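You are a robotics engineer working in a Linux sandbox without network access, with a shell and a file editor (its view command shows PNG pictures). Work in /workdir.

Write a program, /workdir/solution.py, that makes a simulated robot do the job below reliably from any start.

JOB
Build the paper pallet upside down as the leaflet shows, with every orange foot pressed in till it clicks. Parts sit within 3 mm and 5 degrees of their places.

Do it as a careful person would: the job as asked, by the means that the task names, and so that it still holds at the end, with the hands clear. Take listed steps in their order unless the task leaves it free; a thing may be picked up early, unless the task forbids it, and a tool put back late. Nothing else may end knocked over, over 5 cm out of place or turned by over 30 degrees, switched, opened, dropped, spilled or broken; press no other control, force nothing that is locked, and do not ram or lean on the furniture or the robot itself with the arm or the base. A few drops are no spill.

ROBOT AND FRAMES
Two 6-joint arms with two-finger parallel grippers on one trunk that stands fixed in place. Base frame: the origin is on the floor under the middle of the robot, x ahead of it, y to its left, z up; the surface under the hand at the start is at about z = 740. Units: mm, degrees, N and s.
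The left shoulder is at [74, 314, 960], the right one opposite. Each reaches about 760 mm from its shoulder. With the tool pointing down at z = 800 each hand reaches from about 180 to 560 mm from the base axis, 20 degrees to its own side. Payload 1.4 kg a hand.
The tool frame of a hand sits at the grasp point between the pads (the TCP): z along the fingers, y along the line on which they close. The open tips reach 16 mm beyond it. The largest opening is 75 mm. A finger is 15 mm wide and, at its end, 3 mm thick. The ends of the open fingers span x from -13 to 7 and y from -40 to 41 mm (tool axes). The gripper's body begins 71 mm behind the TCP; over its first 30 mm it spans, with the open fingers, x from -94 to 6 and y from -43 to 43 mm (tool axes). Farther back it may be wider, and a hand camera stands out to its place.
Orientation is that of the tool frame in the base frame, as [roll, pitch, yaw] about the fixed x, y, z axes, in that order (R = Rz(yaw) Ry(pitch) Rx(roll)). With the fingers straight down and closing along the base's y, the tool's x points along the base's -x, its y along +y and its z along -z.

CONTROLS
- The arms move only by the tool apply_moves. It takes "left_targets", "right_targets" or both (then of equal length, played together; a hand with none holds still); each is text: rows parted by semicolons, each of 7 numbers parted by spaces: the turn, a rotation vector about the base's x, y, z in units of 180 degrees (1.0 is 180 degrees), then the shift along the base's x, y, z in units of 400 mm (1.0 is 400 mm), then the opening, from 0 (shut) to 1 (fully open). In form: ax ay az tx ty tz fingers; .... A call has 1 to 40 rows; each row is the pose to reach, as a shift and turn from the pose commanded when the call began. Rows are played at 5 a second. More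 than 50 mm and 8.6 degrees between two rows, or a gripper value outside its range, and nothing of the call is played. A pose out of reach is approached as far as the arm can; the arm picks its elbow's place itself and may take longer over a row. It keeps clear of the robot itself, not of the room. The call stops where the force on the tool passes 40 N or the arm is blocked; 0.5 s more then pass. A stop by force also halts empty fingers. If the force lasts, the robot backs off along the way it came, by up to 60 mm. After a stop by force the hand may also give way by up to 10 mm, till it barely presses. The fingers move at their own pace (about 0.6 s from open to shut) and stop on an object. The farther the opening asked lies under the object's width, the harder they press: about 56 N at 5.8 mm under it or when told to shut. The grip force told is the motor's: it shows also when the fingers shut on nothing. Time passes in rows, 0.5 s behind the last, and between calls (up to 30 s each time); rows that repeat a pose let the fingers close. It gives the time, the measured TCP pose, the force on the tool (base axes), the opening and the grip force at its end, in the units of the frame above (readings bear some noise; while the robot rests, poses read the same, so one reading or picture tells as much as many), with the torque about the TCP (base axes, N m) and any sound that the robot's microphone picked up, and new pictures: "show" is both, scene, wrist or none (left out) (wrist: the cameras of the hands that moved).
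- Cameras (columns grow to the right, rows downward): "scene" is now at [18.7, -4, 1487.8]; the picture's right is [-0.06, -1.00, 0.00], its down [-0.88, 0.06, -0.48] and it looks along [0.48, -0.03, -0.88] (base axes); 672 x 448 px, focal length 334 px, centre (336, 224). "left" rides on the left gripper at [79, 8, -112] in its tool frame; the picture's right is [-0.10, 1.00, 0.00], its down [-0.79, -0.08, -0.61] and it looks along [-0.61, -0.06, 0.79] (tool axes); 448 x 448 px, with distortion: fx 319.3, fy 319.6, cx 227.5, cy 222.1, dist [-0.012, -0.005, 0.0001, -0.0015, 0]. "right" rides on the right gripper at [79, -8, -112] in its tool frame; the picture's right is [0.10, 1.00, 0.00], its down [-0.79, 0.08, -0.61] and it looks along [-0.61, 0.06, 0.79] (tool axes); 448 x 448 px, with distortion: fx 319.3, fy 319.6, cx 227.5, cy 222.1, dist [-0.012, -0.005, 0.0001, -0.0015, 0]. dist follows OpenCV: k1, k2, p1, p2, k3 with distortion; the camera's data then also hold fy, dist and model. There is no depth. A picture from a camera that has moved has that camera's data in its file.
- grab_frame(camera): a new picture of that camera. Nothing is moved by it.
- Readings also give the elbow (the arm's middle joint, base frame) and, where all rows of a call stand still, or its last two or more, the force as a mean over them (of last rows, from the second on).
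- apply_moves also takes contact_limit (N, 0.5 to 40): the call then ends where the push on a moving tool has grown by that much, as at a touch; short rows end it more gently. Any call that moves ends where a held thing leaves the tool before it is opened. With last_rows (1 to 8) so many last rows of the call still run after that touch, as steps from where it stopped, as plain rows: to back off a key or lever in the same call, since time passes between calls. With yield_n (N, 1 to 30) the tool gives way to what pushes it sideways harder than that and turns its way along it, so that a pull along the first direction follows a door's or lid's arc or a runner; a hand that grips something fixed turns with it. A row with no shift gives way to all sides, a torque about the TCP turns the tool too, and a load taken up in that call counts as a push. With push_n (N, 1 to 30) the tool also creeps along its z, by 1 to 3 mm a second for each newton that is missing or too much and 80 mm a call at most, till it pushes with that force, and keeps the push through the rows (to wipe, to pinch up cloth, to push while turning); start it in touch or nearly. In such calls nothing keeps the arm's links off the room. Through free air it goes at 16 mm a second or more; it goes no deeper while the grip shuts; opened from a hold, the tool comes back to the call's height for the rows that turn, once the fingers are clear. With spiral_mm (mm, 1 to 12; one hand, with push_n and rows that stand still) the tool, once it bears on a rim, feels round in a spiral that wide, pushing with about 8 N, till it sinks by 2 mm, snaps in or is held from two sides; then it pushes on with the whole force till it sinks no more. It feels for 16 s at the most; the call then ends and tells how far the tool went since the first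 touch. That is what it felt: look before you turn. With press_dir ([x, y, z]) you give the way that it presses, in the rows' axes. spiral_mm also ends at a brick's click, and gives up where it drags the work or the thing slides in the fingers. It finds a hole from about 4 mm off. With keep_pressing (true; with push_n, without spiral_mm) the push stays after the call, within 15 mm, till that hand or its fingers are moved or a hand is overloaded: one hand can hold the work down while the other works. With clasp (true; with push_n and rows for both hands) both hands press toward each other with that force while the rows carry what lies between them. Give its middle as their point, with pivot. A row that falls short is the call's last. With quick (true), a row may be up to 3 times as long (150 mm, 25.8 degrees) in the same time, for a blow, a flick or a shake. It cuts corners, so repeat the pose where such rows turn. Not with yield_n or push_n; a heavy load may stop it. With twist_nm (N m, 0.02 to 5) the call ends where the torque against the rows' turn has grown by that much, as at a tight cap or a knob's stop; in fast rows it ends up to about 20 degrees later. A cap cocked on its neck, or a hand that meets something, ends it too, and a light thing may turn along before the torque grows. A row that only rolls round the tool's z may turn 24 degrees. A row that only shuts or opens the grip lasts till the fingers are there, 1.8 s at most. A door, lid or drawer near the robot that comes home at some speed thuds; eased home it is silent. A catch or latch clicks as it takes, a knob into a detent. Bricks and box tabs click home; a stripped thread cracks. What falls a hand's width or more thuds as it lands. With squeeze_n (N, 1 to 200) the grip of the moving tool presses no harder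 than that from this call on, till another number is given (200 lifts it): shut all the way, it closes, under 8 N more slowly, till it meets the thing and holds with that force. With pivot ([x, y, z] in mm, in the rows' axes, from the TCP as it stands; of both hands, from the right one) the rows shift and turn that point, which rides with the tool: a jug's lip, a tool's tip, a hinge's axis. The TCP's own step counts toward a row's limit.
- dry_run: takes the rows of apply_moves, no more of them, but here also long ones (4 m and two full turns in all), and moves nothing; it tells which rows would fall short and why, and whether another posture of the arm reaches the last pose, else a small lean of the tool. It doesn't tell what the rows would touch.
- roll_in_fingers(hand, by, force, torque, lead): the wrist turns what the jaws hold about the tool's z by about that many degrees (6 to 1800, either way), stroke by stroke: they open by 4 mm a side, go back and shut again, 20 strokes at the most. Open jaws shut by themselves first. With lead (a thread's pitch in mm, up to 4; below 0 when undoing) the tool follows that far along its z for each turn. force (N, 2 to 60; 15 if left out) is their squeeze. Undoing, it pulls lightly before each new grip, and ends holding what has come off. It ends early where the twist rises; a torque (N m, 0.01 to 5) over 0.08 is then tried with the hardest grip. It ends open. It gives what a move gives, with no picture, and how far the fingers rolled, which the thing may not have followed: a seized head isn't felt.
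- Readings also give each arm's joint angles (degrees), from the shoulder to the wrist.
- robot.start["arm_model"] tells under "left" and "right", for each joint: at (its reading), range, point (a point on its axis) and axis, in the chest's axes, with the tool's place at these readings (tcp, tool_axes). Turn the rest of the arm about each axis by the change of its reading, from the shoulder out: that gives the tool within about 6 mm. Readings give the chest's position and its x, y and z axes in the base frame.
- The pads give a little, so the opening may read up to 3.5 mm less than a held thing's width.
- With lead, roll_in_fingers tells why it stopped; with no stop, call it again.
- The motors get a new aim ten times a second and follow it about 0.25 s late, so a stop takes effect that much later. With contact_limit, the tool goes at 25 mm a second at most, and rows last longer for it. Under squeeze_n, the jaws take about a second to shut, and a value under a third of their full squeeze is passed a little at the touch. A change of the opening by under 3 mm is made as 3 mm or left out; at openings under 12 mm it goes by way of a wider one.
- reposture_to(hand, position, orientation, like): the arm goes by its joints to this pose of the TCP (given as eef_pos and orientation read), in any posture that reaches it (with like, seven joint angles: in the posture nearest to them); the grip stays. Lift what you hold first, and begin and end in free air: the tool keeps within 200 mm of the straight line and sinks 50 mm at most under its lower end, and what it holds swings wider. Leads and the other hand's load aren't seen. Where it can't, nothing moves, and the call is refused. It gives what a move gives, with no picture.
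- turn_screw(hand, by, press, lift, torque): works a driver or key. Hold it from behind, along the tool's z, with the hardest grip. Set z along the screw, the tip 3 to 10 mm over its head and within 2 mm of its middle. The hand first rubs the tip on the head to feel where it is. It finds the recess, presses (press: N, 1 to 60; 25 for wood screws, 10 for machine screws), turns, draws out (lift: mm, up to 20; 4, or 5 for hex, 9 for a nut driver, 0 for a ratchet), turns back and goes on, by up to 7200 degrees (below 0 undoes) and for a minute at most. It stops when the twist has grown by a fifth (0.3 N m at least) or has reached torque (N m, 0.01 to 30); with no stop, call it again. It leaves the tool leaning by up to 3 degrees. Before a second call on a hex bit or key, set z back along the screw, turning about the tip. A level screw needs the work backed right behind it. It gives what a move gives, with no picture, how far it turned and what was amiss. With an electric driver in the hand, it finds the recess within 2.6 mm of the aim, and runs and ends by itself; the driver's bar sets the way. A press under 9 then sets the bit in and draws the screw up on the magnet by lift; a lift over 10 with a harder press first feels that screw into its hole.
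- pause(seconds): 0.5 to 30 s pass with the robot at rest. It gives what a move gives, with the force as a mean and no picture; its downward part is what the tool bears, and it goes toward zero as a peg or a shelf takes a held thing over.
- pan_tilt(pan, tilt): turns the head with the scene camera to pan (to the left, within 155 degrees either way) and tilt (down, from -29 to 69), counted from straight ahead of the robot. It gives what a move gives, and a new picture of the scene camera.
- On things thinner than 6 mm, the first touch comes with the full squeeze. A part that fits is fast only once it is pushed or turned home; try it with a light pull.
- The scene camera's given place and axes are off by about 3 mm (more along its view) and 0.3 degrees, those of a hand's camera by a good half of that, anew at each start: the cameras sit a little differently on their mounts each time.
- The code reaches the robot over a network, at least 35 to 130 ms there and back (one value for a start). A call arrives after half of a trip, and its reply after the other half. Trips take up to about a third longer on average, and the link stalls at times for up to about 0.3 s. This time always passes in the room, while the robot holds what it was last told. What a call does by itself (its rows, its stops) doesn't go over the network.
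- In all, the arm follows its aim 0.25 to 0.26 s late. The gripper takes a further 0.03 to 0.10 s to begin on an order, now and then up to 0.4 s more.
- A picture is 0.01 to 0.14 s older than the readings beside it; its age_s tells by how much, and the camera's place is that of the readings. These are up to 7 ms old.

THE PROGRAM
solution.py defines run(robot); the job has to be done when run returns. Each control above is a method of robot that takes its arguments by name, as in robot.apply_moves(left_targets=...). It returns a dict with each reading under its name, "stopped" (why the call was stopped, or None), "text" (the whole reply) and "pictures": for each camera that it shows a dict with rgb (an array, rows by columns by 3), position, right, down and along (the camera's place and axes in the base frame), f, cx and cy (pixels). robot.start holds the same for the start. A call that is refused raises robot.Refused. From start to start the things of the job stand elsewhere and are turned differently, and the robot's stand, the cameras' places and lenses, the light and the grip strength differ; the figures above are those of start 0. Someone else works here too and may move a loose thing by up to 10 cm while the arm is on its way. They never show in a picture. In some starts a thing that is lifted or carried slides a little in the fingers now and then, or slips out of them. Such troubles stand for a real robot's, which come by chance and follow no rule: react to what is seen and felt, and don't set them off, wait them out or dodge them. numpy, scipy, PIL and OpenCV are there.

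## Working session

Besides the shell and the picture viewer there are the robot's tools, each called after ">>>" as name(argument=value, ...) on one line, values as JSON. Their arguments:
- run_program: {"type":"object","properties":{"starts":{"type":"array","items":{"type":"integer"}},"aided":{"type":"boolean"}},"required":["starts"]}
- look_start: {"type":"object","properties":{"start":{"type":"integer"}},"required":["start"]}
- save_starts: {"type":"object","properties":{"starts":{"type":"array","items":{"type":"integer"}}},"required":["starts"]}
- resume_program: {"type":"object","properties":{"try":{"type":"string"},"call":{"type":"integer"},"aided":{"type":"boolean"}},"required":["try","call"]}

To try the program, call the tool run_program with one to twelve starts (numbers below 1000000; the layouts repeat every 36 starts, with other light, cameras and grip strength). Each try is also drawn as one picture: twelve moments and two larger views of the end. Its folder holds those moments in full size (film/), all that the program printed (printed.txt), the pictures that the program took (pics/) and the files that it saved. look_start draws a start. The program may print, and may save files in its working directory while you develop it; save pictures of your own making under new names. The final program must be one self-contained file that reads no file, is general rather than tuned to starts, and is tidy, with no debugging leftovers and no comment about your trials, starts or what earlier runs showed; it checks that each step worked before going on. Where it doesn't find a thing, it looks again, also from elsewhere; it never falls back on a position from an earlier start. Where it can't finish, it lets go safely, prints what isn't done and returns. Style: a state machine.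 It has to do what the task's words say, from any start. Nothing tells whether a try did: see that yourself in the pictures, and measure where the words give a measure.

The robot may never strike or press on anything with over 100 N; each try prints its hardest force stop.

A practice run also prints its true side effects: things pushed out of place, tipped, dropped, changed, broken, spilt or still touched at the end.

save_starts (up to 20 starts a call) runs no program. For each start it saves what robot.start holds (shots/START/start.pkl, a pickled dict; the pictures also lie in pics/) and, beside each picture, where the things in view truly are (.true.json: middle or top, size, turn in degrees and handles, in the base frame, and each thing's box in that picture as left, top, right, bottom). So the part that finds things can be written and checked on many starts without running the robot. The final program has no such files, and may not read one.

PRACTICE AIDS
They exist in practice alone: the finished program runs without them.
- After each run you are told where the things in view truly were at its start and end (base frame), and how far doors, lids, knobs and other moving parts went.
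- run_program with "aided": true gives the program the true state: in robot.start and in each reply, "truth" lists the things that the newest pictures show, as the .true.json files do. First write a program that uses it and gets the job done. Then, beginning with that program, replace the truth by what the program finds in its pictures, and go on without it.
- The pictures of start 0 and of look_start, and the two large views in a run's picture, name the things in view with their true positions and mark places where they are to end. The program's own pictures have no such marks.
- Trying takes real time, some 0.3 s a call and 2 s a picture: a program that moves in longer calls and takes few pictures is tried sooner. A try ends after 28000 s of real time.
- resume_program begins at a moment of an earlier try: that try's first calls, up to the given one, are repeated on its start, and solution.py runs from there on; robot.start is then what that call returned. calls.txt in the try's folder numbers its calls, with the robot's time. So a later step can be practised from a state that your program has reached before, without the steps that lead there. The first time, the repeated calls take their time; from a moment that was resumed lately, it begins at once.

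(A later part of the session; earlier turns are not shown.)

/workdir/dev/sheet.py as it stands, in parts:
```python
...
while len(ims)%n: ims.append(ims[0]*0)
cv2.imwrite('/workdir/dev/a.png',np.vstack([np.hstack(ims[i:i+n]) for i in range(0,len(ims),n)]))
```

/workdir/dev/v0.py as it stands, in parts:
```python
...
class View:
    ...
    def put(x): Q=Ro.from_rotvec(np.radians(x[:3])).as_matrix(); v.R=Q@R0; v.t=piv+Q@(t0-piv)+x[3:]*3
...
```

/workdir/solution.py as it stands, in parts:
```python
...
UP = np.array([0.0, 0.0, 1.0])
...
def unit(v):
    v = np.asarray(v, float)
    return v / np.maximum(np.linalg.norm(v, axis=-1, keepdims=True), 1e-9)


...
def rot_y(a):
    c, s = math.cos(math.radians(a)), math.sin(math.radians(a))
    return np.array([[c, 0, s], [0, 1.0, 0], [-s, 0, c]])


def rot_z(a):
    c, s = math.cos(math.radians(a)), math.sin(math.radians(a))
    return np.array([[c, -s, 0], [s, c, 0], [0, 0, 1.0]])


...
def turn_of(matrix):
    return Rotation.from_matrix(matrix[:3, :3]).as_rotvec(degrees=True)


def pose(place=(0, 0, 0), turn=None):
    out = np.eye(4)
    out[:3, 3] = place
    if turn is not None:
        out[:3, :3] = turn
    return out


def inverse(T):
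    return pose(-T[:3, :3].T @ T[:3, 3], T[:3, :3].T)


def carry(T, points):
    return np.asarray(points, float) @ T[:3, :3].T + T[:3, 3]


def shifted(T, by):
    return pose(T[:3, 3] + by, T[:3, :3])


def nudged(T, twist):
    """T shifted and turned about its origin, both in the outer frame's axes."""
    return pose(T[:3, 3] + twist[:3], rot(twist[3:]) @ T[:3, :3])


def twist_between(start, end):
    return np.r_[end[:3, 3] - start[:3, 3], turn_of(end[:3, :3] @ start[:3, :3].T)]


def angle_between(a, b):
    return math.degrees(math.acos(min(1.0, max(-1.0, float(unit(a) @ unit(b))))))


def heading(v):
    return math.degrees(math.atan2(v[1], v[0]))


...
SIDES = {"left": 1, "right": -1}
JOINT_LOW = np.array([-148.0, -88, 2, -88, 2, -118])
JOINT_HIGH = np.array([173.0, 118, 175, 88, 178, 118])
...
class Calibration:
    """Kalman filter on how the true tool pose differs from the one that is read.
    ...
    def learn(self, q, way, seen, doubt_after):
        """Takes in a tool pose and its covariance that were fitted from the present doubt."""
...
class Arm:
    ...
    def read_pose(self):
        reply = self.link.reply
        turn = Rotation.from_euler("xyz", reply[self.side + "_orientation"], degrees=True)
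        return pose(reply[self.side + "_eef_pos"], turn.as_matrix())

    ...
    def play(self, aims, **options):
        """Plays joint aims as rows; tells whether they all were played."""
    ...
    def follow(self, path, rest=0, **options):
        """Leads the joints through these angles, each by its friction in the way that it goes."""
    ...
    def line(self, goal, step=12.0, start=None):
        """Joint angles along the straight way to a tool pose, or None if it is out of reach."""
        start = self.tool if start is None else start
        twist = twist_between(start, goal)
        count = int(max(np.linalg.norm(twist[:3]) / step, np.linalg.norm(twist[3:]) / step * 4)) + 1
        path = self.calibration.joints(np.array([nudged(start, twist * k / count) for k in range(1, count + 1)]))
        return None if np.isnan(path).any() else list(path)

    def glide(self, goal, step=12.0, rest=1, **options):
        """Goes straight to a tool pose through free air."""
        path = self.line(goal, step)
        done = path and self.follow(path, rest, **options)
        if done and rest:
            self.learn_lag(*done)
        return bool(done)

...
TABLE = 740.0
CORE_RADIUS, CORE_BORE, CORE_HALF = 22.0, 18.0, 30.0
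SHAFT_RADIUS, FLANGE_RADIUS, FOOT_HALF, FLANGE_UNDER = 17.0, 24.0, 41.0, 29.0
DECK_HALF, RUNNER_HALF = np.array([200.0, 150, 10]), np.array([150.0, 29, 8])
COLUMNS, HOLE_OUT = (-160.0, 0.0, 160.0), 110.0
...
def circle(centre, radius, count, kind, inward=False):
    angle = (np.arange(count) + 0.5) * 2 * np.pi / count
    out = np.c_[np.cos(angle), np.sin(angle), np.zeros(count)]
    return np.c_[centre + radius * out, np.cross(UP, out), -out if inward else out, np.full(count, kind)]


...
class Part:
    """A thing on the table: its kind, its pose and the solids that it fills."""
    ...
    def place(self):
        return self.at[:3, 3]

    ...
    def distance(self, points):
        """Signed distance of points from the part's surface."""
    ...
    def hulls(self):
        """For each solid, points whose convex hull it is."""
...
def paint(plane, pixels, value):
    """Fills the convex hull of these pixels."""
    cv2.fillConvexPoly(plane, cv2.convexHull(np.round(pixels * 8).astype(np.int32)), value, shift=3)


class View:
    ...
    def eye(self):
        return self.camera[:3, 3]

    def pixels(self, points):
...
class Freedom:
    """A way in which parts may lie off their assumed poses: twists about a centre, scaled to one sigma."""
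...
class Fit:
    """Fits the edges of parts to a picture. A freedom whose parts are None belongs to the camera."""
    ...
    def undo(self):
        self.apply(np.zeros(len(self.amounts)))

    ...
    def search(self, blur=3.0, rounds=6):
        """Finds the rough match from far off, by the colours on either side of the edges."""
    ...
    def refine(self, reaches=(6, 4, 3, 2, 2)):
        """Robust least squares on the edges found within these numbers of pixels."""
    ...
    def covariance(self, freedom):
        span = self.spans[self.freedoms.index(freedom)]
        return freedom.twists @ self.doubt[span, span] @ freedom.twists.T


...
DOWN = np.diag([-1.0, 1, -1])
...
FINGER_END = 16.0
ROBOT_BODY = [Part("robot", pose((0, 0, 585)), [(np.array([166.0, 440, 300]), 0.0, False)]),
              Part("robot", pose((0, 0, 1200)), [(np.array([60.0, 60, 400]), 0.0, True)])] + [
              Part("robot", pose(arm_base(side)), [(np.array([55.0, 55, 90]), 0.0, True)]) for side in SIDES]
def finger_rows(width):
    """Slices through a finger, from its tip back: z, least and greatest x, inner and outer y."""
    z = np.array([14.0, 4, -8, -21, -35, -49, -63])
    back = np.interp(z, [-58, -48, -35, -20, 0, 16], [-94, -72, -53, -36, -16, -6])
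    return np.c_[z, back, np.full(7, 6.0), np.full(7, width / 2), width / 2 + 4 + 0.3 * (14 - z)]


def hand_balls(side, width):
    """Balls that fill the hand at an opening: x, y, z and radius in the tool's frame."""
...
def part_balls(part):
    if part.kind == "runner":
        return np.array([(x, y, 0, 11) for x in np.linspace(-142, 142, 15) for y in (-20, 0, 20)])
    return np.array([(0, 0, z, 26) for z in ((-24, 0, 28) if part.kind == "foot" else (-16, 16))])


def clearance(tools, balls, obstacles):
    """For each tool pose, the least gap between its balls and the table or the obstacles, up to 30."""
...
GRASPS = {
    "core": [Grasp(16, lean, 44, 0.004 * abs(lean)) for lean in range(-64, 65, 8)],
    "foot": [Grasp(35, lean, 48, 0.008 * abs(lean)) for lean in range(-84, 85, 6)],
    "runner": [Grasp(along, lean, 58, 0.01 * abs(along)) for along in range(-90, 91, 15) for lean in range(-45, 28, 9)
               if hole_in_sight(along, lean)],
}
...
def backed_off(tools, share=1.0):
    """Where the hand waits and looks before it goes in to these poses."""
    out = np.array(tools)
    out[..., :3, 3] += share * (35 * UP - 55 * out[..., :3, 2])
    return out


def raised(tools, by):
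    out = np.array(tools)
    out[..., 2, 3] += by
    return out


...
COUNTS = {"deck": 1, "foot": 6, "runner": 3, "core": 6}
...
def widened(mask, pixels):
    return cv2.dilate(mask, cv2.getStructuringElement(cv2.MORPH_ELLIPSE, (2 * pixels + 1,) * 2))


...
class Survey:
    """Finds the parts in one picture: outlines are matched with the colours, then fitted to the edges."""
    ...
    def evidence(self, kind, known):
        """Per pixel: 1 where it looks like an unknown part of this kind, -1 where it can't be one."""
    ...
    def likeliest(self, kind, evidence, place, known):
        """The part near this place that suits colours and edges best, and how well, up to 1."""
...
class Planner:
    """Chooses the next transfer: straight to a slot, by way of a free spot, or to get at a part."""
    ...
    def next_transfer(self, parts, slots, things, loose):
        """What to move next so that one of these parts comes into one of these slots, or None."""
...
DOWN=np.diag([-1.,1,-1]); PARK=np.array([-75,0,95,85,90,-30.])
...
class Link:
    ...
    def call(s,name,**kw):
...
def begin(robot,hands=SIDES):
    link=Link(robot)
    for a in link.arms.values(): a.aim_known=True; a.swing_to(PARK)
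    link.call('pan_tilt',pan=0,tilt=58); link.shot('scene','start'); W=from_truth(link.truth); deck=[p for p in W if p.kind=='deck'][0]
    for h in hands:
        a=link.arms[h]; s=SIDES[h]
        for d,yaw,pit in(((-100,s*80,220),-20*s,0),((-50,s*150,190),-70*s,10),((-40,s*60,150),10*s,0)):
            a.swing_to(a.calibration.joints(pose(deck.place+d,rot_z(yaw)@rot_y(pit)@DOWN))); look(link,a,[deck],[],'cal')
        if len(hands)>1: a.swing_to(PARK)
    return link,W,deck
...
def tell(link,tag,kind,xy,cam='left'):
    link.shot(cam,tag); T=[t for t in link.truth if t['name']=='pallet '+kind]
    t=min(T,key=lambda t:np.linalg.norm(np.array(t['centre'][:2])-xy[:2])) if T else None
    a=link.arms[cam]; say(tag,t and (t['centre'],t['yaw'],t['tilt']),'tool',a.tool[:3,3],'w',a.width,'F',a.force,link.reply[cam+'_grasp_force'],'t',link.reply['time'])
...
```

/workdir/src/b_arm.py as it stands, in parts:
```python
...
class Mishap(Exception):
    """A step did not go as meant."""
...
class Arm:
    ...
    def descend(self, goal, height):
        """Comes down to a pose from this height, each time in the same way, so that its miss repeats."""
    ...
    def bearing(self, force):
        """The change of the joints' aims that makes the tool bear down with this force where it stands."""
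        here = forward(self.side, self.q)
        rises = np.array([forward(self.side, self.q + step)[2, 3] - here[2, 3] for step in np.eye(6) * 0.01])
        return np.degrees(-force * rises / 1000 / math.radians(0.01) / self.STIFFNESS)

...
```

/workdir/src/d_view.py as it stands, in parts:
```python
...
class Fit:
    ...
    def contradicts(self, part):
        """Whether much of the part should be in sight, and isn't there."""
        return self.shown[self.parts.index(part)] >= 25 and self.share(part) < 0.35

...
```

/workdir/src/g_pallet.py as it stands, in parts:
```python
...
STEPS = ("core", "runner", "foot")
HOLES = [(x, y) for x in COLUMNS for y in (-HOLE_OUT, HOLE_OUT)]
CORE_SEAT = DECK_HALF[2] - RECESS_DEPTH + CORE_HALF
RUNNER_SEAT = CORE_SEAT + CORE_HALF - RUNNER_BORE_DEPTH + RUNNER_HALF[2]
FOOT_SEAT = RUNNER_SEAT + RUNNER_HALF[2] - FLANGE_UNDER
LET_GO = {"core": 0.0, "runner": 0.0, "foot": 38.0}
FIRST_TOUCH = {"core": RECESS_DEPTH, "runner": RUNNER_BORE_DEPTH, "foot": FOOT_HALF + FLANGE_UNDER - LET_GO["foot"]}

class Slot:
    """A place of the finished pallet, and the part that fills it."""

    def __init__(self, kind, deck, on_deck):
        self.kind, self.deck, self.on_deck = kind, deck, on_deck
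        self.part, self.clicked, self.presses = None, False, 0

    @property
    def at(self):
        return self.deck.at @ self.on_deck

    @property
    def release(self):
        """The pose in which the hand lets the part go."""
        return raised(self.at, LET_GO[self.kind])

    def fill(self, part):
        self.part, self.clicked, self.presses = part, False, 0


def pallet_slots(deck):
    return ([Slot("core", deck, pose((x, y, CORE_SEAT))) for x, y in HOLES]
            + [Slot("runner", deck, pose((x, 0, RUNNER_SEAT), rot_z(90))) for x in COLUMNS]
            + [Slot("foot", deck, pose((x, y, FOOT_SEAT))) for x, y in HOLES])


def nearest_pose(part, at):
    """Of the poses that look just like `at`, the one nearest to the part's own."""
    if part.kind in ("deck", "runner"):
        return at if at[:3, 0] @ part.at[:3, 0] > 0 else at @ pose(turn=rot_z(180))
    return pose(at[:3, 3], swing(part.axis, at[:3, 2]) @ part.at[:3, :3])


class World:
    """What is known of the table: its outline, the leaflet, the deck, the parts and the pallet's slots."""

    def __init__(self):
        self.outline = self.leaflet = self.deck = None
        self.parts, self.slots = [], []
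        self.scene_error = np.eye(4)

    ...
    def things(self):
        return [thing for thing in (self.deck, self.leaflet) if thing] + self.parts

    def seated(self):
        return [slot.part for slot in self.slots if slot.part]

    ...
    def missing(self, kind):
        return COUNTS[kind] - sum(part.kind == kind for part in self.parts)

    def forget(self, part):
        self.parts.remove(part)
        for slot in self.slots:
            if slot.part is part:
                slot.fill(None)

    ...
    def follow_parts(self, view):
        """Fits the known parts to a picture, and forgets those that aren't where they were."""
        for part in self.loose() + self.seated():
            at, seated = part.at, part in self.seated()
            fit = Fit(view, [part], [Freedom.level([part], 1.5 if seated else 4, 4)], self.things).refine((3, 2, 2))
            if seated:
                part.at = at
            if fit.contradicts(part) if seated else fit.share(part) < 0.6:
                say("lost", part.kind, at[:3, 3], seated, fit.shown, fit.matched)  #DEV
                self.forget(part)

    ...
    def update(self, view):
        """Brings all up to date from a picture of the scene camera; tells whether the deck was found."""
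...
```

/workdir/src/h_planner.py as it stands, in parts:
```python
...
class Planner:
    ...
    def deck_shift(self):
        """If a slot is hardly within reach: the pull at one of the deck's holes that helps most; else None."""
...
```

```bash
cd /workdir; cat > src/i_hand.py <<'E'


# -------------------------------------------------------------------- hand

PARKED = np.array([-75.0, 0, 95, 85, 90, -30])
SQUEEZE = 25.0
TIPS = {"core": -CORE_HALF, "runner": 0.0, "foot": -FOOT_HALF}
WIDE = (10, 6, 4, 3, 2, 2)


class Hand(Arm):
    """An arm with its camera and the part that it holds."""

    def __init__(self, link, side, world):
        super().__init__(link, side)
        self.world = world
        self.held = self.hold = self.sight = None

    @property
    def obstacles(self):
        return [thing for thing in self.world.things if thing is not self.held] + ROBOT_BODY

    def view(self):
        """A picture from the hand with the gripper masked, and the camera's pose on the tool."""
        view, tool = self.link.view(self.side), self.tool
        mount = inverse(self.read_pose()) @ view.camera
        view.camera = tool @ mount
        finger = [(x, y, z) for z, back, front, inner, outer in finger_rows(self.width)
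                  for x in (back, front + 1) for y in (inner - 2, outer + 2)]
        finger += [(x, self.width / 2 + y, FINGER_END + 2) for x in (-7, 7) for y in (-2, 5)]
        body = [(x, y, z) for x in (-96, 8) for y in (-62, 62) for z in (-62, -90)]
        for solid in (finger, np.array(finger) * [1, -1, 1], body):
            paint(view.free, view.pixels(carry(tool, solid)), 0)
        return view, mount

    def follow_held(self, view):
        """Fits the held part's pose between the fingers, then masks it."""
        part, tool = self.held, self.tool
        axes = np.kron(np.eye(2), tool[:3, :3].T)
        fits = []
        for spread in ([2, 2, 2, 0.7, 2, 0.7], [10 if part.kind == "runner" else 6, 2, 6, 3, 10, 3]):
            part.at = tool @ self.hold
            fit = Fit(view, [part], [Freedom([part], tool[:3, 3], axes * np.c_[spread])])
            fits.append(((fit.search() if fits else fit).refine(WIDE).share(part), part.at))
            note("held", view, fit)  #DEV
            if fits[-1][0] > 0.7:
                break
        share, at = max(fits, key=lambda fit: fit[0])
        part.at = at if share > 0.45 else tool @ self.hold
        say("   held", [round(f[0], 2) for f in fits], fit.shown, twist_between(self.hold, inverse(tool) @ part.at), self.width)  #DEV
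        self.hold = inverse(tool) @ part.at
        mask = np.zeros_like(view.free)
        for hull in part.hulls():
            paint(mask, view.pixels(hull), 1)
        view.free[widened(mask, 2) > 0] = 0

    def look(self, loaded=False):
        """Fits the tool's pose and the things round it to a picture; gives the true tool pose."""
        view, mount = self.view()
        world, tool = self.world, self.tool
        if self.held:
            self.follow_held(view)
        doubt = self.calibration.doubt(self.q, self.way) + loaded * np.diag([1.5, 1.5, 2.5, 0.3, 0.3, 0.3]) ** 2
        camera = Freedom(None, tool[:3, 3], np.linalg.cholesky(doubt).T)
        parts = [part for part in world.parts if part is not self.held and np.linalg.norm(part.place - tool[:3, 3]) < 300]
        screens = [thing for thing in world.things if thing is not self.held and thing not in [world.deck] + parts]
        for attempt in range(3):
            freedoms = [Freedom.level([part], *((0.7, 0.3) if part in world.seated() else (3, 3))) for part in parts]
            fit = Fit(view, [world.deck] + parts, [camera] + freedoms, screens)
            (fit.search() if np.trace(doubt[:3, :3]) > 60 else fit).refine(WIDE)
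            wrong = [part for part, shown in zip(parts, fit.shown[1:]) if shown > 3 and fit.count(part) < 0.55 * shown]
            if not wrong or attempt == 2:
                break
            fit.undo()
            parts, screens = [part for part in parts if part not in wrong], screens + wrong
        seen, self.sight = view.camera @ inverse(mount), fit
        note("look", view, fit)  #DEV
        say("   look", " ".join("%s%d/%d" % (p.kind[0], m, s) for p, m, s in zip(fit.parts, fit.matched, fit.shown) if s), twist_between(tool, seen))  #DEV
        if fit.contradicts(world.deck):
            fit.undo()
            raise Mishap("the deck is not where it was")
        if not loaded:
            self.calibration.learn(self.q, self.way, seen, fit.covariance(camera))
        if self.held:
            self.held.at = seen @ self.hold
        return seen

    def inspect(self, part):
        """Fits a part to the last picture, allowing that it is raised or tilted; tells whether it is there."""
        at, tilt = part.at, 2 if part.kind == "runner" else 6
        for wide in (False, True):
            part.at = at
            fit = Fit(self.sight.view, [part], [Freedom.level([part], 3 + 4 * wide, 3, 4, tilt * (1 + wide))], self.world.things)
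            (fit.search() if wide else fit).refine(WIDE)
            note("inspect", fit.view, fit)  #DEV
            say("   inspect", fit.shown, fit.matched, twist_between(at, part.at))  #DEV
            if fit.share(part) > 0.65:
                return True
        part.at = at
        return False

    def find(self, part):
        """Makes sure where a loose part lies; one that is not there is forgotten."""
        self.look()
        if part in self.sight.parts and self.sight.share(part) > 0.7:
            return
        world = self.world
        others = [thing for thing in world.things if thing is not part]
        survey = Survey(self.sight.view, world.outline)
        found, quality = survey.likeliest(part.kind, survey.evidence(part.kind, others), world.ground(part.place), others)
        say("   refound", quality, found and (found.place, found.axis))  #DEV
        if quality > 0.72:
            part.at = nearest_pose(part, found.at)
        elif not self.inspect(part):
            world.forget(part)
            raise Mishap("a %s is not where it was" % part.kind)

    def travel(self, goal):
        """Goes to a tool pose by the lowest way that keeps clear of all things."""
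        balls = hand_balls(self.side, max(self.width, self.opening))
        if self.held:
            load = part_balls(self.held)
            balls = np.vstack([balls, np.c_[carry(self.hold, load[:, :3]), load[:, 3]]])
        start, ways = self.tool, []
        for level in min(start[2, 3], goal[2, 3]) + np.arange(0, 301, 30):
            first, last = (raised(end, max(0.0, level - end[2, 3])) for end in (start, goal))
            rise, sink = self.line(start, first, 25), self.line(last, goal, 20)
            over = self.calibration.joints(last)
            path = np.clip([self.q] + rise + list(np.linspace(rise[-1], over, 24)) + sink, JOINT_LOW + 2, JOINT_HIGH - 2)
            tools = np.array([self.calibration.tool(q) for q in path])
            gaps = clearance(tools, balls, self.obstacles)
            run = np.r_[0, np.cumsum(np.linalg.norm(np.diff(tools[:, :3, 3], axis=0), axis=1))]
            wanted = np.minimum(22, np.minimum(gaps[0] + 0.15 * run, gaps[-1] + 0.15 * (run[-1] - run)))
            ways.append(((gaps - wanted).min(), np.vstack([path[1:len(rise) + 2], path[[-len(sink) - 1]], path[-len(sink) - 1:]])))
            if ways[-1][0] > -2:
                break
        lack, path = max(ways, key=lambda way: way[0])
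        if lack < -2: say("   tight way", round(lack, 1))  #DEV
        if lack < -18:
            raise Mishap("the %s arm finds no clear way" % self.side)
        self.follow(path, rest=2)

    def park(self):
        if np.abs(self.q - PARKED).max() > 5:
            self.travel(self.calibration.tool(PARKED))

    def approach(self, goal, within):
        """Goes in to a pose, and once more with its miss taken off if it comes to rest too far from it."""
        start = self.tool
        self.glide(goal, 6, free=False)
        miss = goal[:3, 3] - self.tool[:3, 3]
        say("   approach", miss)  #DEV
        if np.linalg.norm(miss) > within:
            self.glide(nudged(goal, 0.6 * twist_between(goal, start)), 8, free=False)
            self.glide(shifted(goal, np.clip(miss, -6, 6)), 6, free=False)
            say("   again", goal[:3, 3] - self.tool[:3, 3])  #DEV

    def take(self, transfer):
        """Grips and lifts a part."""
        part, grasp, planned = transfer.part, transfer.grasp, transfer.part.at
        grip = inverse(planned) @ transfer.take
        self.opening = grasp.opening
        self.travel(backed_off(transfer.take))
        self.find(part)
        goal, change = part.at @ grip, twist_between(planned, part.at)
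        gap = clearance(np.array([goal, backed_off(goal, 0.35)]), hand_balls(self.side, self.opening), self.obstacles).min()
        say("   found", change, "gap", round(gap, 1))  #DEV
        if np.linalg.norm(change[:3]) > 20 or np.linalg.norm(change[3:]) > 15 or gap < -3:
            raise Mishap("a %s lies otherwise than planned" % part.kind)
        self.glide(backed_off(goal, 0.35))
        self.look()
        self.approach(part.at @ grip, 3.0)
        self.grip(0, 6, squeeze_n=SQUEEZE)
        say("   gripped", self.width)  #DEV
        if not grasp.width - 7 < self.width < grasp.width + 5 + abs(grasp.skew) / 3:
            self.let_go(grasp.opening)
            raise Mishap("the fingers missed a %s" % part.kind)
        self.held, self.hold = part, inverse(self.tool) @ part.at
        self.hold = nudged(self.hold, np.r_[0, -self.hold[1, 3], 0, 0, 0, 0] * (not grasp.skew))
        self.glide(raised(self.tool, 70))
        self.look()

    def let_go(self, opening):
        self.grip(opening)
        self.held = None
        self.glide(backed_off(self.tool))

    def set_down(self, goal, put, opening):
        """Puts the held part down on a level surface, much as planned."""
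        part = self.held
        self.travel(raised(put, 45))
        self.look()
        rest = Part(part.kind, put @ self.hold)
        if abs(goal[2, 2]) > 0.9:
            rest.at = nearest_pose(rest, goal)
        floor = Part(part.kind, goal).bottom
        rest.at = raised(rest.at, floor - rest.bottom)
        for sink in (3, 8):
            self.glide(raised(rest.at, -sink) @ inverse(self.hold), 5, free=False)
            self.look(loaded=True)
            say("   down", twist_between(rest.at, part.at), round(part.bottom - floor, 1))  #DEV
            if part.bottom < floor + 2:
                break
        part.at = nearest_pose(part, pose(np.r_[part.place[:2], goal[2, 3]],
                                          rot_z(turn_of(rest.at @ inverse(goal))[2]) @ goal[:3, :3]))
        self.let_go(opening)

    def seat(self, slot, put):
        """Brings the held part into its slot, trying again with each miss taken off; tells whether it is in."""
        part, touch = self.held, FIRST_TOUCH[slot.kind]
        self.travel(raised(put, touch + 45))
        self.look()
        tip, offset = pose(TIPS[part.kind] * UP), np.zeros(6)
        steered = np.array([1, 1, 0, 0, 0, part.kind == "runner"])
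        for attempt in range(9):
            depth = touch + 6 if attempt == 0 else touch - 8 if part.kind == "foot" else -3
            wanted = raised(nearest_pose(part, slot.aim), depth) @ tip
            command = nudged(wanted, offset) @ inverse(self.hold @ tip)
            joints = self.calibration.joints(command)
            self.descend(command, touch + 22 - depth)
            seen = self.look(loaded=attempt > 0)
            error = twist_between(self.calibration.tool(joints) @ self.hold @ tip, seen @ self.hold @ tip)
            heights = slot.heights(part)
            say("   peck", attempt, "miss", twist_between(wanted, part.at @ tip), "error", error, heights, self.force)  #DEV
            compare(self, part)  #DEV
            if attempt and heights.max() < touch - 3:
                break
            offset += (-error - offset) * (0.65 * steered if attempt else 1)
        else:
            return False
        if part.kind == "foot":
            self.glide(raised(command, -depth), 6, free=False)
        return True

    def press(self, slot, tool):
        """Presses a foot with the shut fingers, harder and harder till it clicks; tells whether it did."""
        touch = inverse(slot.part.at) @ tool
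        self.opening = 0
        self.travel(backed_off(tool, 0.6))
        self.look()
        tool = slot.part.at @ touch
        self.glide(raised(tool, 22))
        self.approach(raised(tool, 7), 3.5)
        self.glide(raised(self.tool, -10), 3, free=False)
        light, heard = self.aim, len(self.link.sounds)
        for force in range(12, 37, 4):
            self.play([light + self.bearing(force)] * 2)
            say("   force", force, self.force)  #DEV
            if "snap" in self.link.sounds[heard:] or np.linalg.norm(self.force) > 34:
                break
        self.play([light] * 2)
        self.glide(backed_off(tool, 0.6))
        return self.link.sounds[heard:][-1:] == ["snap"]

    def pull(self, transfer):
        """Draws the deck along with the shut fingers in one of its holes."""
        self.opening = 0
        self.travel(raised(transfer.take, 70))
        self.look()
        self.glide(raised(transfer.take, 35))
        self.approach(raised(transfer.take, 20), 3.0)
        self.glide(transfer.take, 5, free=False)
        self.glide(transfer.put, 4, free=False)
        back = 8 * unit(transfer.take[:3, 3] - transfer.put[:3, 3])
        self.glide(shifted(self.tool, back), 4, free=False)
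        self.glide(raised(self.tool, 80))
E
cat > src/j_job.py <<'E'


# --------------------------------------------------------------------- job

MOST_TRANSFERS, MOST_MISHAPS, MOST_PRESSES = 70, 30, 3
HEAD_POSES = [(0, 58), (-20, 52), (20, 52)]


class Job:
    """The state machine: each state does one step, checks it, and gives the next state."""

    def __init__(self, robot):
        self.troubles = (Mishap, robot.Refused)
        self.link, self.world = Link(robot), World()
        self.hands = [Hand(self.link, side, self.world) for side in SIDES]
        self.planner = Planner(self.hands, self.world)
        self.transfer = self.origin = None
        self.uncalibrated, self.deck_placed = list(self.hands), False
        self.transfers = self.mishaps = self.searches = 0

    def run(self):
        state = self.prepare
        while state:
            say("==", state.__name__)  #DEV
            try:
                state = state()
            except self.troubles as trouble:
                print("Trouble:", trouble)
                say("TROUBLE", trouble)  #DEV
                self.mishaps += 1
                state = self.recover if self.mishaps < MOST_MISHAPS else self.give_up if state != self.give_up else self.report

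    def prepare(self):
        for hand in self.hands:
            hand.follow([PARKED], rest=2)
        self.link.call("pan_tilt", pan=HEAD_POSES[0][0], tilt=HEAD_POSES[0][1])
        return self.survey

    def survey(self):
        """With both arms out of the way, sees where everything lies."""
        for hand in self.hands:
            hand.park()
        if not self.world.update(self.link.view("scene")):
            raise Mishap("the deck is not to be seen")
        compare_world(self.world)  #DEV
        return self.calibrate if self.uncalibrated else self.plan

    def calibrate(self):
        """Learns from pictures of the deck where each hand truly is."""
        while self.uncalibrated:
            hand = self.uncalibrated[-1]
            side, hand.calibration = SIDES[hand.side], Calibration(hand.side)
            for x, y, z, yaw, pitch in ((-100, 80, 220, -20, 0), (-50, 150, 190, -70, 10), (-40, 60, 150, 10, 0)):
                hand.travel(pose(self.world.deck.place + [x, side * y, z], rot_z(side * yaw) @ rot_y(pitch) @ DOWN))
                hand.look()
            hand.park()
            self.uncalibrated.pop()
        return self.plan

    def plan(self):
        slots = [slot for slot in self.world.slots if slot.part is None]
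        if not slots:
            return self.press
        if not self.deck_placed:
            self.deck_placed, self.transfer = True, self.planner.deck_shift()
            if self.transfer:
                return self.pull_deck
        self.transfers += 1
        if self.transfers > MOST_TRANSFERS:
            return self.give_up
        self.transfer = t = self.planner.next_transfer([slot for slot in slots if slot.kind == slots[0].kind])
        if t: say("PLAN", t.part.kind, t.arm.side, t.part.place, "->", t.goal[:3, 3], "slot" if t.slot else "", "a%d l%d s%d k%d" % (t.grasp.along, t.grasp.lean, t.grasp.short, t.grasp.skew), round(t.cost, 1))  #DEV
        return self.take if self.transfer else self.give_up

    def pull_deck(self):
        self.transfer.arm.pull(self.transfer)
        return self.survey

    def take(self):
        transfer = self.transfer
        transfer.part.failures += 1
        self.origin = transfer.part.at
        transfer.arm.take(transfer)
        return self.seat if transfer.slot else self.set_down

    def set_down(self):
        transfer = self.transfer
        transfer.arm.set_down(transfer.goal, transfer.put, transfer.grasp.opening)
        transfer.part.failures -= 1
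        if transfer.grasp not in GRASPS[transfer.part.kind]:
            self.planner.fetched.append(transfer.part)
        return self.survey

    def seat(self):
        hand, slot, part = self.transfer.arm, self.transfer.slot, self.transfer.part
        if not hand.seat(slot, self.transfer.put):
            raise Mishap("a %s does not go in" % part.kind)
        part.at = slot.settled(part)
        hand.let_go(self.transfer.grasp.opening)
        return self.check

    def check(self):
        """Sees whether the part that was let go sits in its slot."""
        hand, slot, part = self.transfer.arm, self.transfer.slot, self.transfer.part
        hand.look()
        if not hand.inspect(part):
            self.world.forget(part)
            raise Mishap("a %s is not where it was let go" % part.kind)
        compare(hand, part)  #DEV
        if not slot.holds(part):
            raise Mishap("a %s does not sit in its place" % part.kind)
        part.at = slot.settled(part)
        slot.fill(part)
        return self.survey

    def press(self):
        slots = [slot for slot in self.world.slots if slot.kind == "foot" and not slot.clicked and slot.presses < MOST_PRESSES]
        if not slots:
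            return self.finish
        slot = min(slots, key=lambda slot: (slot.presses, -slot.at[1, 3]))
        slot.presses += 1
        choice = self.planner.press(slot)
        if choice:
            hand, tool = choice
            for other in self.hands:
                if other is not hand:
                    other.park()
            slot.clicked = hand.press(slot, tool)
            say("PRESSED", slot.at[:3, 3], slot.clicked, self.link.sounds)  #DEV
        return self.press

    def recover(self):
        """Frees the hands: a part still held goes back to where it came from."""
        for hand in self.hands:
            if hand.held and hand.width < self.transfer.grasp.width - 9:
                self.world.forget(hand.held)
                hand.held = None
            if np.abs(hand.q - PARKED).max() > 5:
                hand.glide(raised(hand.tool, 40))
            if hand.held:
                hand.set_down(self.origin, self.transfer.take, self.transfer.grasp.opening)
        return self.survey

    def give_up(self):
        for hand in self.hands:
            if hand.held:
                hand.set_down(self.origin, self.transfer.take, self.transfer.grasp.opening)
        return self.finish

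    def finish(self):
        for hand in self.hands:
            hand.park()
        self.link.view("scene")  #DEV
        compare_world(self.world)  #DEV
        return self.report

    def report(self):
        slots = self.world.slots
        lacks = ["%d of the %s parts not in place" % (count, kind) for kind in STEPS
                 for count in [COUNTS[kind] - sum(slot.kind == kind and slot.part is not None for slot in slots)] if count]
        unclicked = sum(slot.kind == "foot" and not slot.clicked for slot in slots)
        lacks += ["%d feet not clicked in" % unclicked] * (unclicked > 0)
        print("Not done: " + ", ".join(lacks) if lacks else "The pallet is built, and all six feet clicked.")


def run(robot):
    Job(robot).run()
E
python - <<'E'
import re
p='src/g_pallet.py'; s=open(p).read()
old=s[s.index('class Slot:'):s.index('def nearest_pose')]
new='''class Slot:
    """A place of the finished pallet, the slots that it rests on, and the part that fills it."""

    def __init__(self, kind, deck, on_deck, supports=()):
        self.kind, self.deck, self.on_deck, self.supports = kind, deck, on_deck, supports
        self.part, self.clicked, self.presses = None, False, 0

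    @property
    def at(self):
        return self.deck.at @ self.on_deck

    @property
    def release(self):
        """The pose in which the hand lets the part go."""
        return raised(self.at, LET_GO[self.kind])

    @property
    def aim(self):
        """The pose of release, as the parts beneath truly lie."""
        aim, beneath = self.release, [slot.part for slot in self.supports]
        if self.kind == "runner":
            first, second = (core.place for core in beneath)
            aim = pose(np.r_[(first + second)[:2] / 2, aim[2, 3]], rot_z(heading(second - first)))
        elif self.kind == "foot":
            aim[:2, 3] = min(carry(beneath[0].at, MARKS["runner"]), key=lambda hole: np.linalg.norm(hole - aim[:3, 3]))[:2]
        return aim

    def heights(self, part):
        """How far the part's marks lie above the pose of release."""
        return carry(part.at, MARKS[self.kind])[:, 2] - carry(nearest_pose(part, self.release), MARKS[self.kind])[:, 2]

    def holds(self, part):
        """Whether the part sits in this slot, as far as pictures can tell."""
        off = carry(part.at, MARKS[self.kind]) - carry(nearest_pose(part, self.at), MARKS[self.kind])
        return np.linalg.norm(off[:, :2], axis=1).max() < 6 and off[:, 2].max() < {"core": 4, "runner": 3, "foot": 8}[self.kind]

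    def settled(self, part):
        """The part's pose with the height and the level that it has in this slot."""
        turn = rot_z(heading(part.at[:, 0])) if self.kind == "runner" else nearest_pose(part, self.at)[:3, :3]
        return pose(np.r_[part.place[:2], self.at[2, 3]], turn)

    def fill(self, part):
        self.part, self.clicked, self.presses = part, False, 0


def pallet_slots(deck):
    cores = {(x, y): Slot("core", deck, pose((x, y, CORE_SEAT))) for x, y in HOLES}
    runners = {x: Slot("runner", deck, pose((x, 0, RUNNER_SEAT), rot_z(90)), [cores[x, -HOLE_OUT], cores[x, HOLE_OUT]])
               for x in COLUMNS}
    return [*cores.values(), *runners.values()] + [Slot("foot", deck, pose((x, y, FOOT_SEAT)), [runners[x]]) for x, y in HOLES]


'''
s=s.replace(old,new)
s=s.replace('''LET_GO = {''','''MARKS = {"core": [(0, 0, -CORE_HALF), (0, 0, CORE_HALF)], "runner": [(-HOLE_OUT, 0, 0), (HOLE_OUT, 0, 0)],
         "foot": [(0, 0, FLANGE_UNDER)]}
LET_GO = {''',1)
s=s.replace('''    def forget(self, part):''','''    def ground(self, place):
        """The point of the table or the deck beneath this place."""
        on_deck = self.deck.distance(np.r_[place[:2], self.deck.place[2]]) < 0
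        return np.r_[place[:2], TABLE + 2 * DECK_HALF[2] * on_deck]

    def forget(self, part):''')
s=s.replace('''            if seated:
                part.at = at
            if fit.contradicts(part) if seated else fit.share(part) < 0.6:''','''            if seated or np.linalg.norm(part.place - at[:3, 3]) < 3:
                part.at = at
            if fit.contradicts(part) if seated else fit.shown[0] > 12 and fit.share(part) < 0.6:''')
open(p,'w').write(s)
E
cat > dev/harness.py <<'E'


import pickle as _pickle, time as _time, traceback as _tb
np.set_printoptions(precision=1, suppress=True, linewidth=200)
_LOG = open('log.txt', 'w'); _N = [0]; _NOTES = []; _TRUTH = [None]; _T0 = _time.time(); _CALLS = []; _CAM = [None]
def say(*a): print(_N[0], *a, file=_LOG, flush=True)
def logcall(name, arguments, reply):
    _N[0] += 1
    if name == 'grab_frame': _TRUTH[0] = reply.get('truth'); _CAM[0] = arguments['camera']
    extra = {k: v for k, v in reply.items() if not k.startswith(('left_', 'right_', 'chest', 'head ')) and 'allow' not in k and 'mean force' not in k
             and k not in ('text', 'time', 'pictures', 'truth', 'taken') and v}
    if extra: say('   CALL', name, {k: v for k, v in arguments.items() if 'targets' not in k}, extra)
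    _CALLS.append((name, arguments, {k: v for k, v in reply.items() if k not in ('pictures', 'text')}))
def note(tag, view, fit):
    d = getattr(fit, 'debug', None)
    _NOTES.append(dict(n=_N[0], cam=_CAM[0], tag=tag, camera=view.camera.copy(), parts=[(p.kind, p.at.copy()) for p in fit.parts], free=np.packbits(view.free),
                       px=None if d is None else view.pixels(d[0]).astype(np.float32), found=None if d is None else d[4], off=None if d is None else d[5].astype(np.float32)))
_TDECK = [None]
def _to_mine(world):
    for t in _TRUTH[0] or []:
        if t['name'] == 'pallet deck': _TDECK[0] = t
    t = _TDECK[0]
    return np.zeros(3) if t is None else np.r_[world.deck.place[:2] - t['centre'][:2], 0]
def _near(part, shift):
    ts = [t for t in _TRUTH[0] or [] if t['name'] == 'pallet ' + part.kind]
    return min(ts, key=lambda t: np.linalg.norm(part.place - shift - t['centre'])) if ts else None
def compare(hand, part):
    shift = _to_mine(hand.world); t = _near(part, shift)
    if t: say('      truth', t['centre'], 'tilt', t['tilt'], 'mine-truth', part.place - shift - t['centre'], 'my tilt %.1f' % angle_between(part.axis, UP))
def compare_world(world):
    if not _TRUTH[0]: return
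    shift = _to_mine(world); bad = []
    for p in world.parts:
        t = _near(p, shift)
        if t is None or np.linalg.norm(p.place - shift - t['centre']) > 6: bad.append((p.kind, p.place.round().tolist(), t and (t['centre'], t['tilt'])))
    say('   world', _TDECK[0]['centre'], _TDECK[0]['yaw'], shift[:2], 'missing', [world.missing(k) for k in STEPS], 'bad', bad)
_run = run
def run(robot):
    try: _run(robot)
    except Exception: say(_tb.format_exc()); print(_tb.format_exc()[-600:])
    finally:
        _pickle.dump((_NOTES, _CALLS), open('notes.pkl', 'wb')); print('calls', _N[0], 'robot s', _CALLS[-1][2].get('time'), 'real s', round(_time.time() - _T0), 'cpu', round(_time.process_time()))
E
cat > dev/build.py <<'E'
import glob,sys,re
src=''.join(open(f).read() for f in sorted(glob.glob('/workdir/src/*.py')))
if 'final' in sys.argv: src=''.join(l for l in src.splitlines(True) if '#DEV' not in l)
else: src+=open('/workdir/dev/harness.py').read()+''.join(open(f).read() for f in sys.argv[1:])
compile(src,'solution.py','exec'); open('/workdir/solution.py','w').write(src); print(len(src.splitlines()),'lines')
E
cat > dev/ov.py <<'E'
# usage: ov.py RUNDIR calls [scale] [raw]  -> dev/a.png with fitted edges
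import sys,pickle,cv2,numpy as np,glob
d=sys.argv[1]; N,_=pickle.load(open(d+'/notes.pkl','rb')); sc=float(sys.argv[3]) if len(sys.argv)>3 else .66; raw='raw' in sys.argv
idx=[]
for t in sys.argv[2].split(','):
    a=t.split('-'); idx+=list(range(int(a[0]),int(a[-1])+1))
ims=[]
for i in idx:
    for f in glob.glob(d+'/pics/%03d_*.png'%i):
        im=cv2.imread(f)
        if 'scene' in f: im=cv2.resize(im[20:330,110:560],(448,448),interpolation=cv2.INTER_CUBIC)
        im=(255*(im/255)**.75).astype(np.uint8); im=cv2.resize(im,None,fx=sc,fy=sc,interpolation=cv2.INTER_AREA if sc<1 else cv2.INTER_CUBIC).copy()
        last={n['tag']:n for n in N if n['n']==i}
        for n in last.values():
            if n['px'] is None or raw or 'scene' in f: continue
            for p,fo,o in zip(n['px'],n['found'],n['off']):
                c=(0,0,255) if not fo else (0,255,255) if abs(o)>1 else (255,255,0) if n['tag']!='look' else (0,255,0)
                cv2.circle(im,tuple(np.round(((p+.5)*sc-.5)*8).astype(int).tolist()),8,c,-1,cv2.LINE_AA,3)
        cv2.putText(im,str(i),(4,im.shape[0]-8),0,.55,(0,255,255),1); ims.append(im)
n=min(len(ims),int(1800/ims[0].shape[1]))
while len(ims)%n: ims.append(ims[0]*0)
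cv2.imwrite('/workdir/dev/a.png',np.vstack([np.hstack(ims[i:i+n]) for i in range(0,len(ims),n)]))
E
python dev/build.py
```

```text
1915 lines
```

>>> run_program(starts=[6], aided=true)

```text
start 6: the program ran to its end; ended at 657 s after 330 calls; force stops 0; side effects: none; picture: runs/015_start6/film.png
truly, at the start (base frame, mm): pallet deck middle [395.0, -41.0, 750.0], turned -88.0 degrees; pallet core middle [275.0, 246.0, 770.0], turned -22.0 degrees; pallet core middle [332.0, 405.0, 770.0], turned -172.0 degrees; pallet core middle [342.0, 514.0, 770.0], turned 121.0 degrees; pallet core middle [594.0, 46.0, 770.0], turned 95.0 degrees; pallet core middle [446.0, 451.0, 770.0], turned -96.0 degrees; pallet core middle [542.0, 434.0, 770.0], turned 37.0 degrees; pallet runner middle [413.0, -300.0, 748.0], turned -89.0 degrees; pallet runner middle [450.0, -422.0, 748.0], turned -90.0 degrees; pallet runner middle [384.0, -558.0, 748.0], turned 102.0 degrees; pallet foot middle [369.0, 208.0, 761.0], turned -103.0 degrees; pallet foot middle [508.0, 307.0, 761.0], turned -144.0 degrees; pallet foot middle [411.0, 313.0, 761.0], turned -89.0 degrees; pallet foot middle [256.0, 364.0, 761.0], turned 21.0 degrees; pallet foot middle [604.0, 260.0, 761.0], turned 134.0 degrees; pallet foot middle [638.0, 387.0, 761.0], turned -58.0 degrees
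truly, at the end (base frame, mm): pallet deck middle [327.0, 36.0, 750.0], turned -97.0 degrees; pallet core middle [237.0, 208.0, 780.0], turned 75.0 degrees; pallet core middle [222.0, 43.0, 780.0], turned 41.0 degrees; pallet core middle [270.0, -58.0, 781.0], turned 23.0 degrees; pallet core middle [455.0, 182.0, 780.0], turned 116.0 degrees; pallet core middle [418.0, -135.0, 780.0], turned -168.0 degrees; pallet core middle [436.0, 23.0, 780.0], turned -22.0 degrees; pallet runner middle [413.0, -300.0, 748.0], turned -89.0 degrees; pallet runner middle [450.0, -422.0, 748.0], turned -90.0 degrees; pallet runner middle [384.0, -558.0, 748.0], turned 102.0 degrees; pallet foot middle [370.0, 272.0, 761.0], turned 97.0 degrees; pallet foot middle [508.0, 307.0, 761.0], turned -144.0 degrees; pallet foot middle [420.0, 336.0, 761.0], turned 61.0 degrees; pallet foot middle [256.0, 364.0, 761.0], turned 21.0 degrees; pallet foot middle [604.0, 260.0, 761.0], turned 134.0 degrees; pallet foot middle [638.0, 387.0, 761.0], turned -58.0 degrees
Trouble: a core is not where it was let go
Trouble: a core does not sit in its place
Trouble: the left arm stopped: stopped in row 21 (left hand): the arm was blocked (hand on something outside); the commanded pose is now the measured one
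Trouble: the deck is not where it was
Trouble: the deck is not where it was
Trouble: the deck is not where it was
Trouble: a core does not go in
Trouble: a core does not go in
Not done: 2 of the core parts not in place, 3 of the runner parts not in place, 6 of the foot parts not in place, 6 feet not clicked in
calls 330 robot s None real s 409 cpu 24
```

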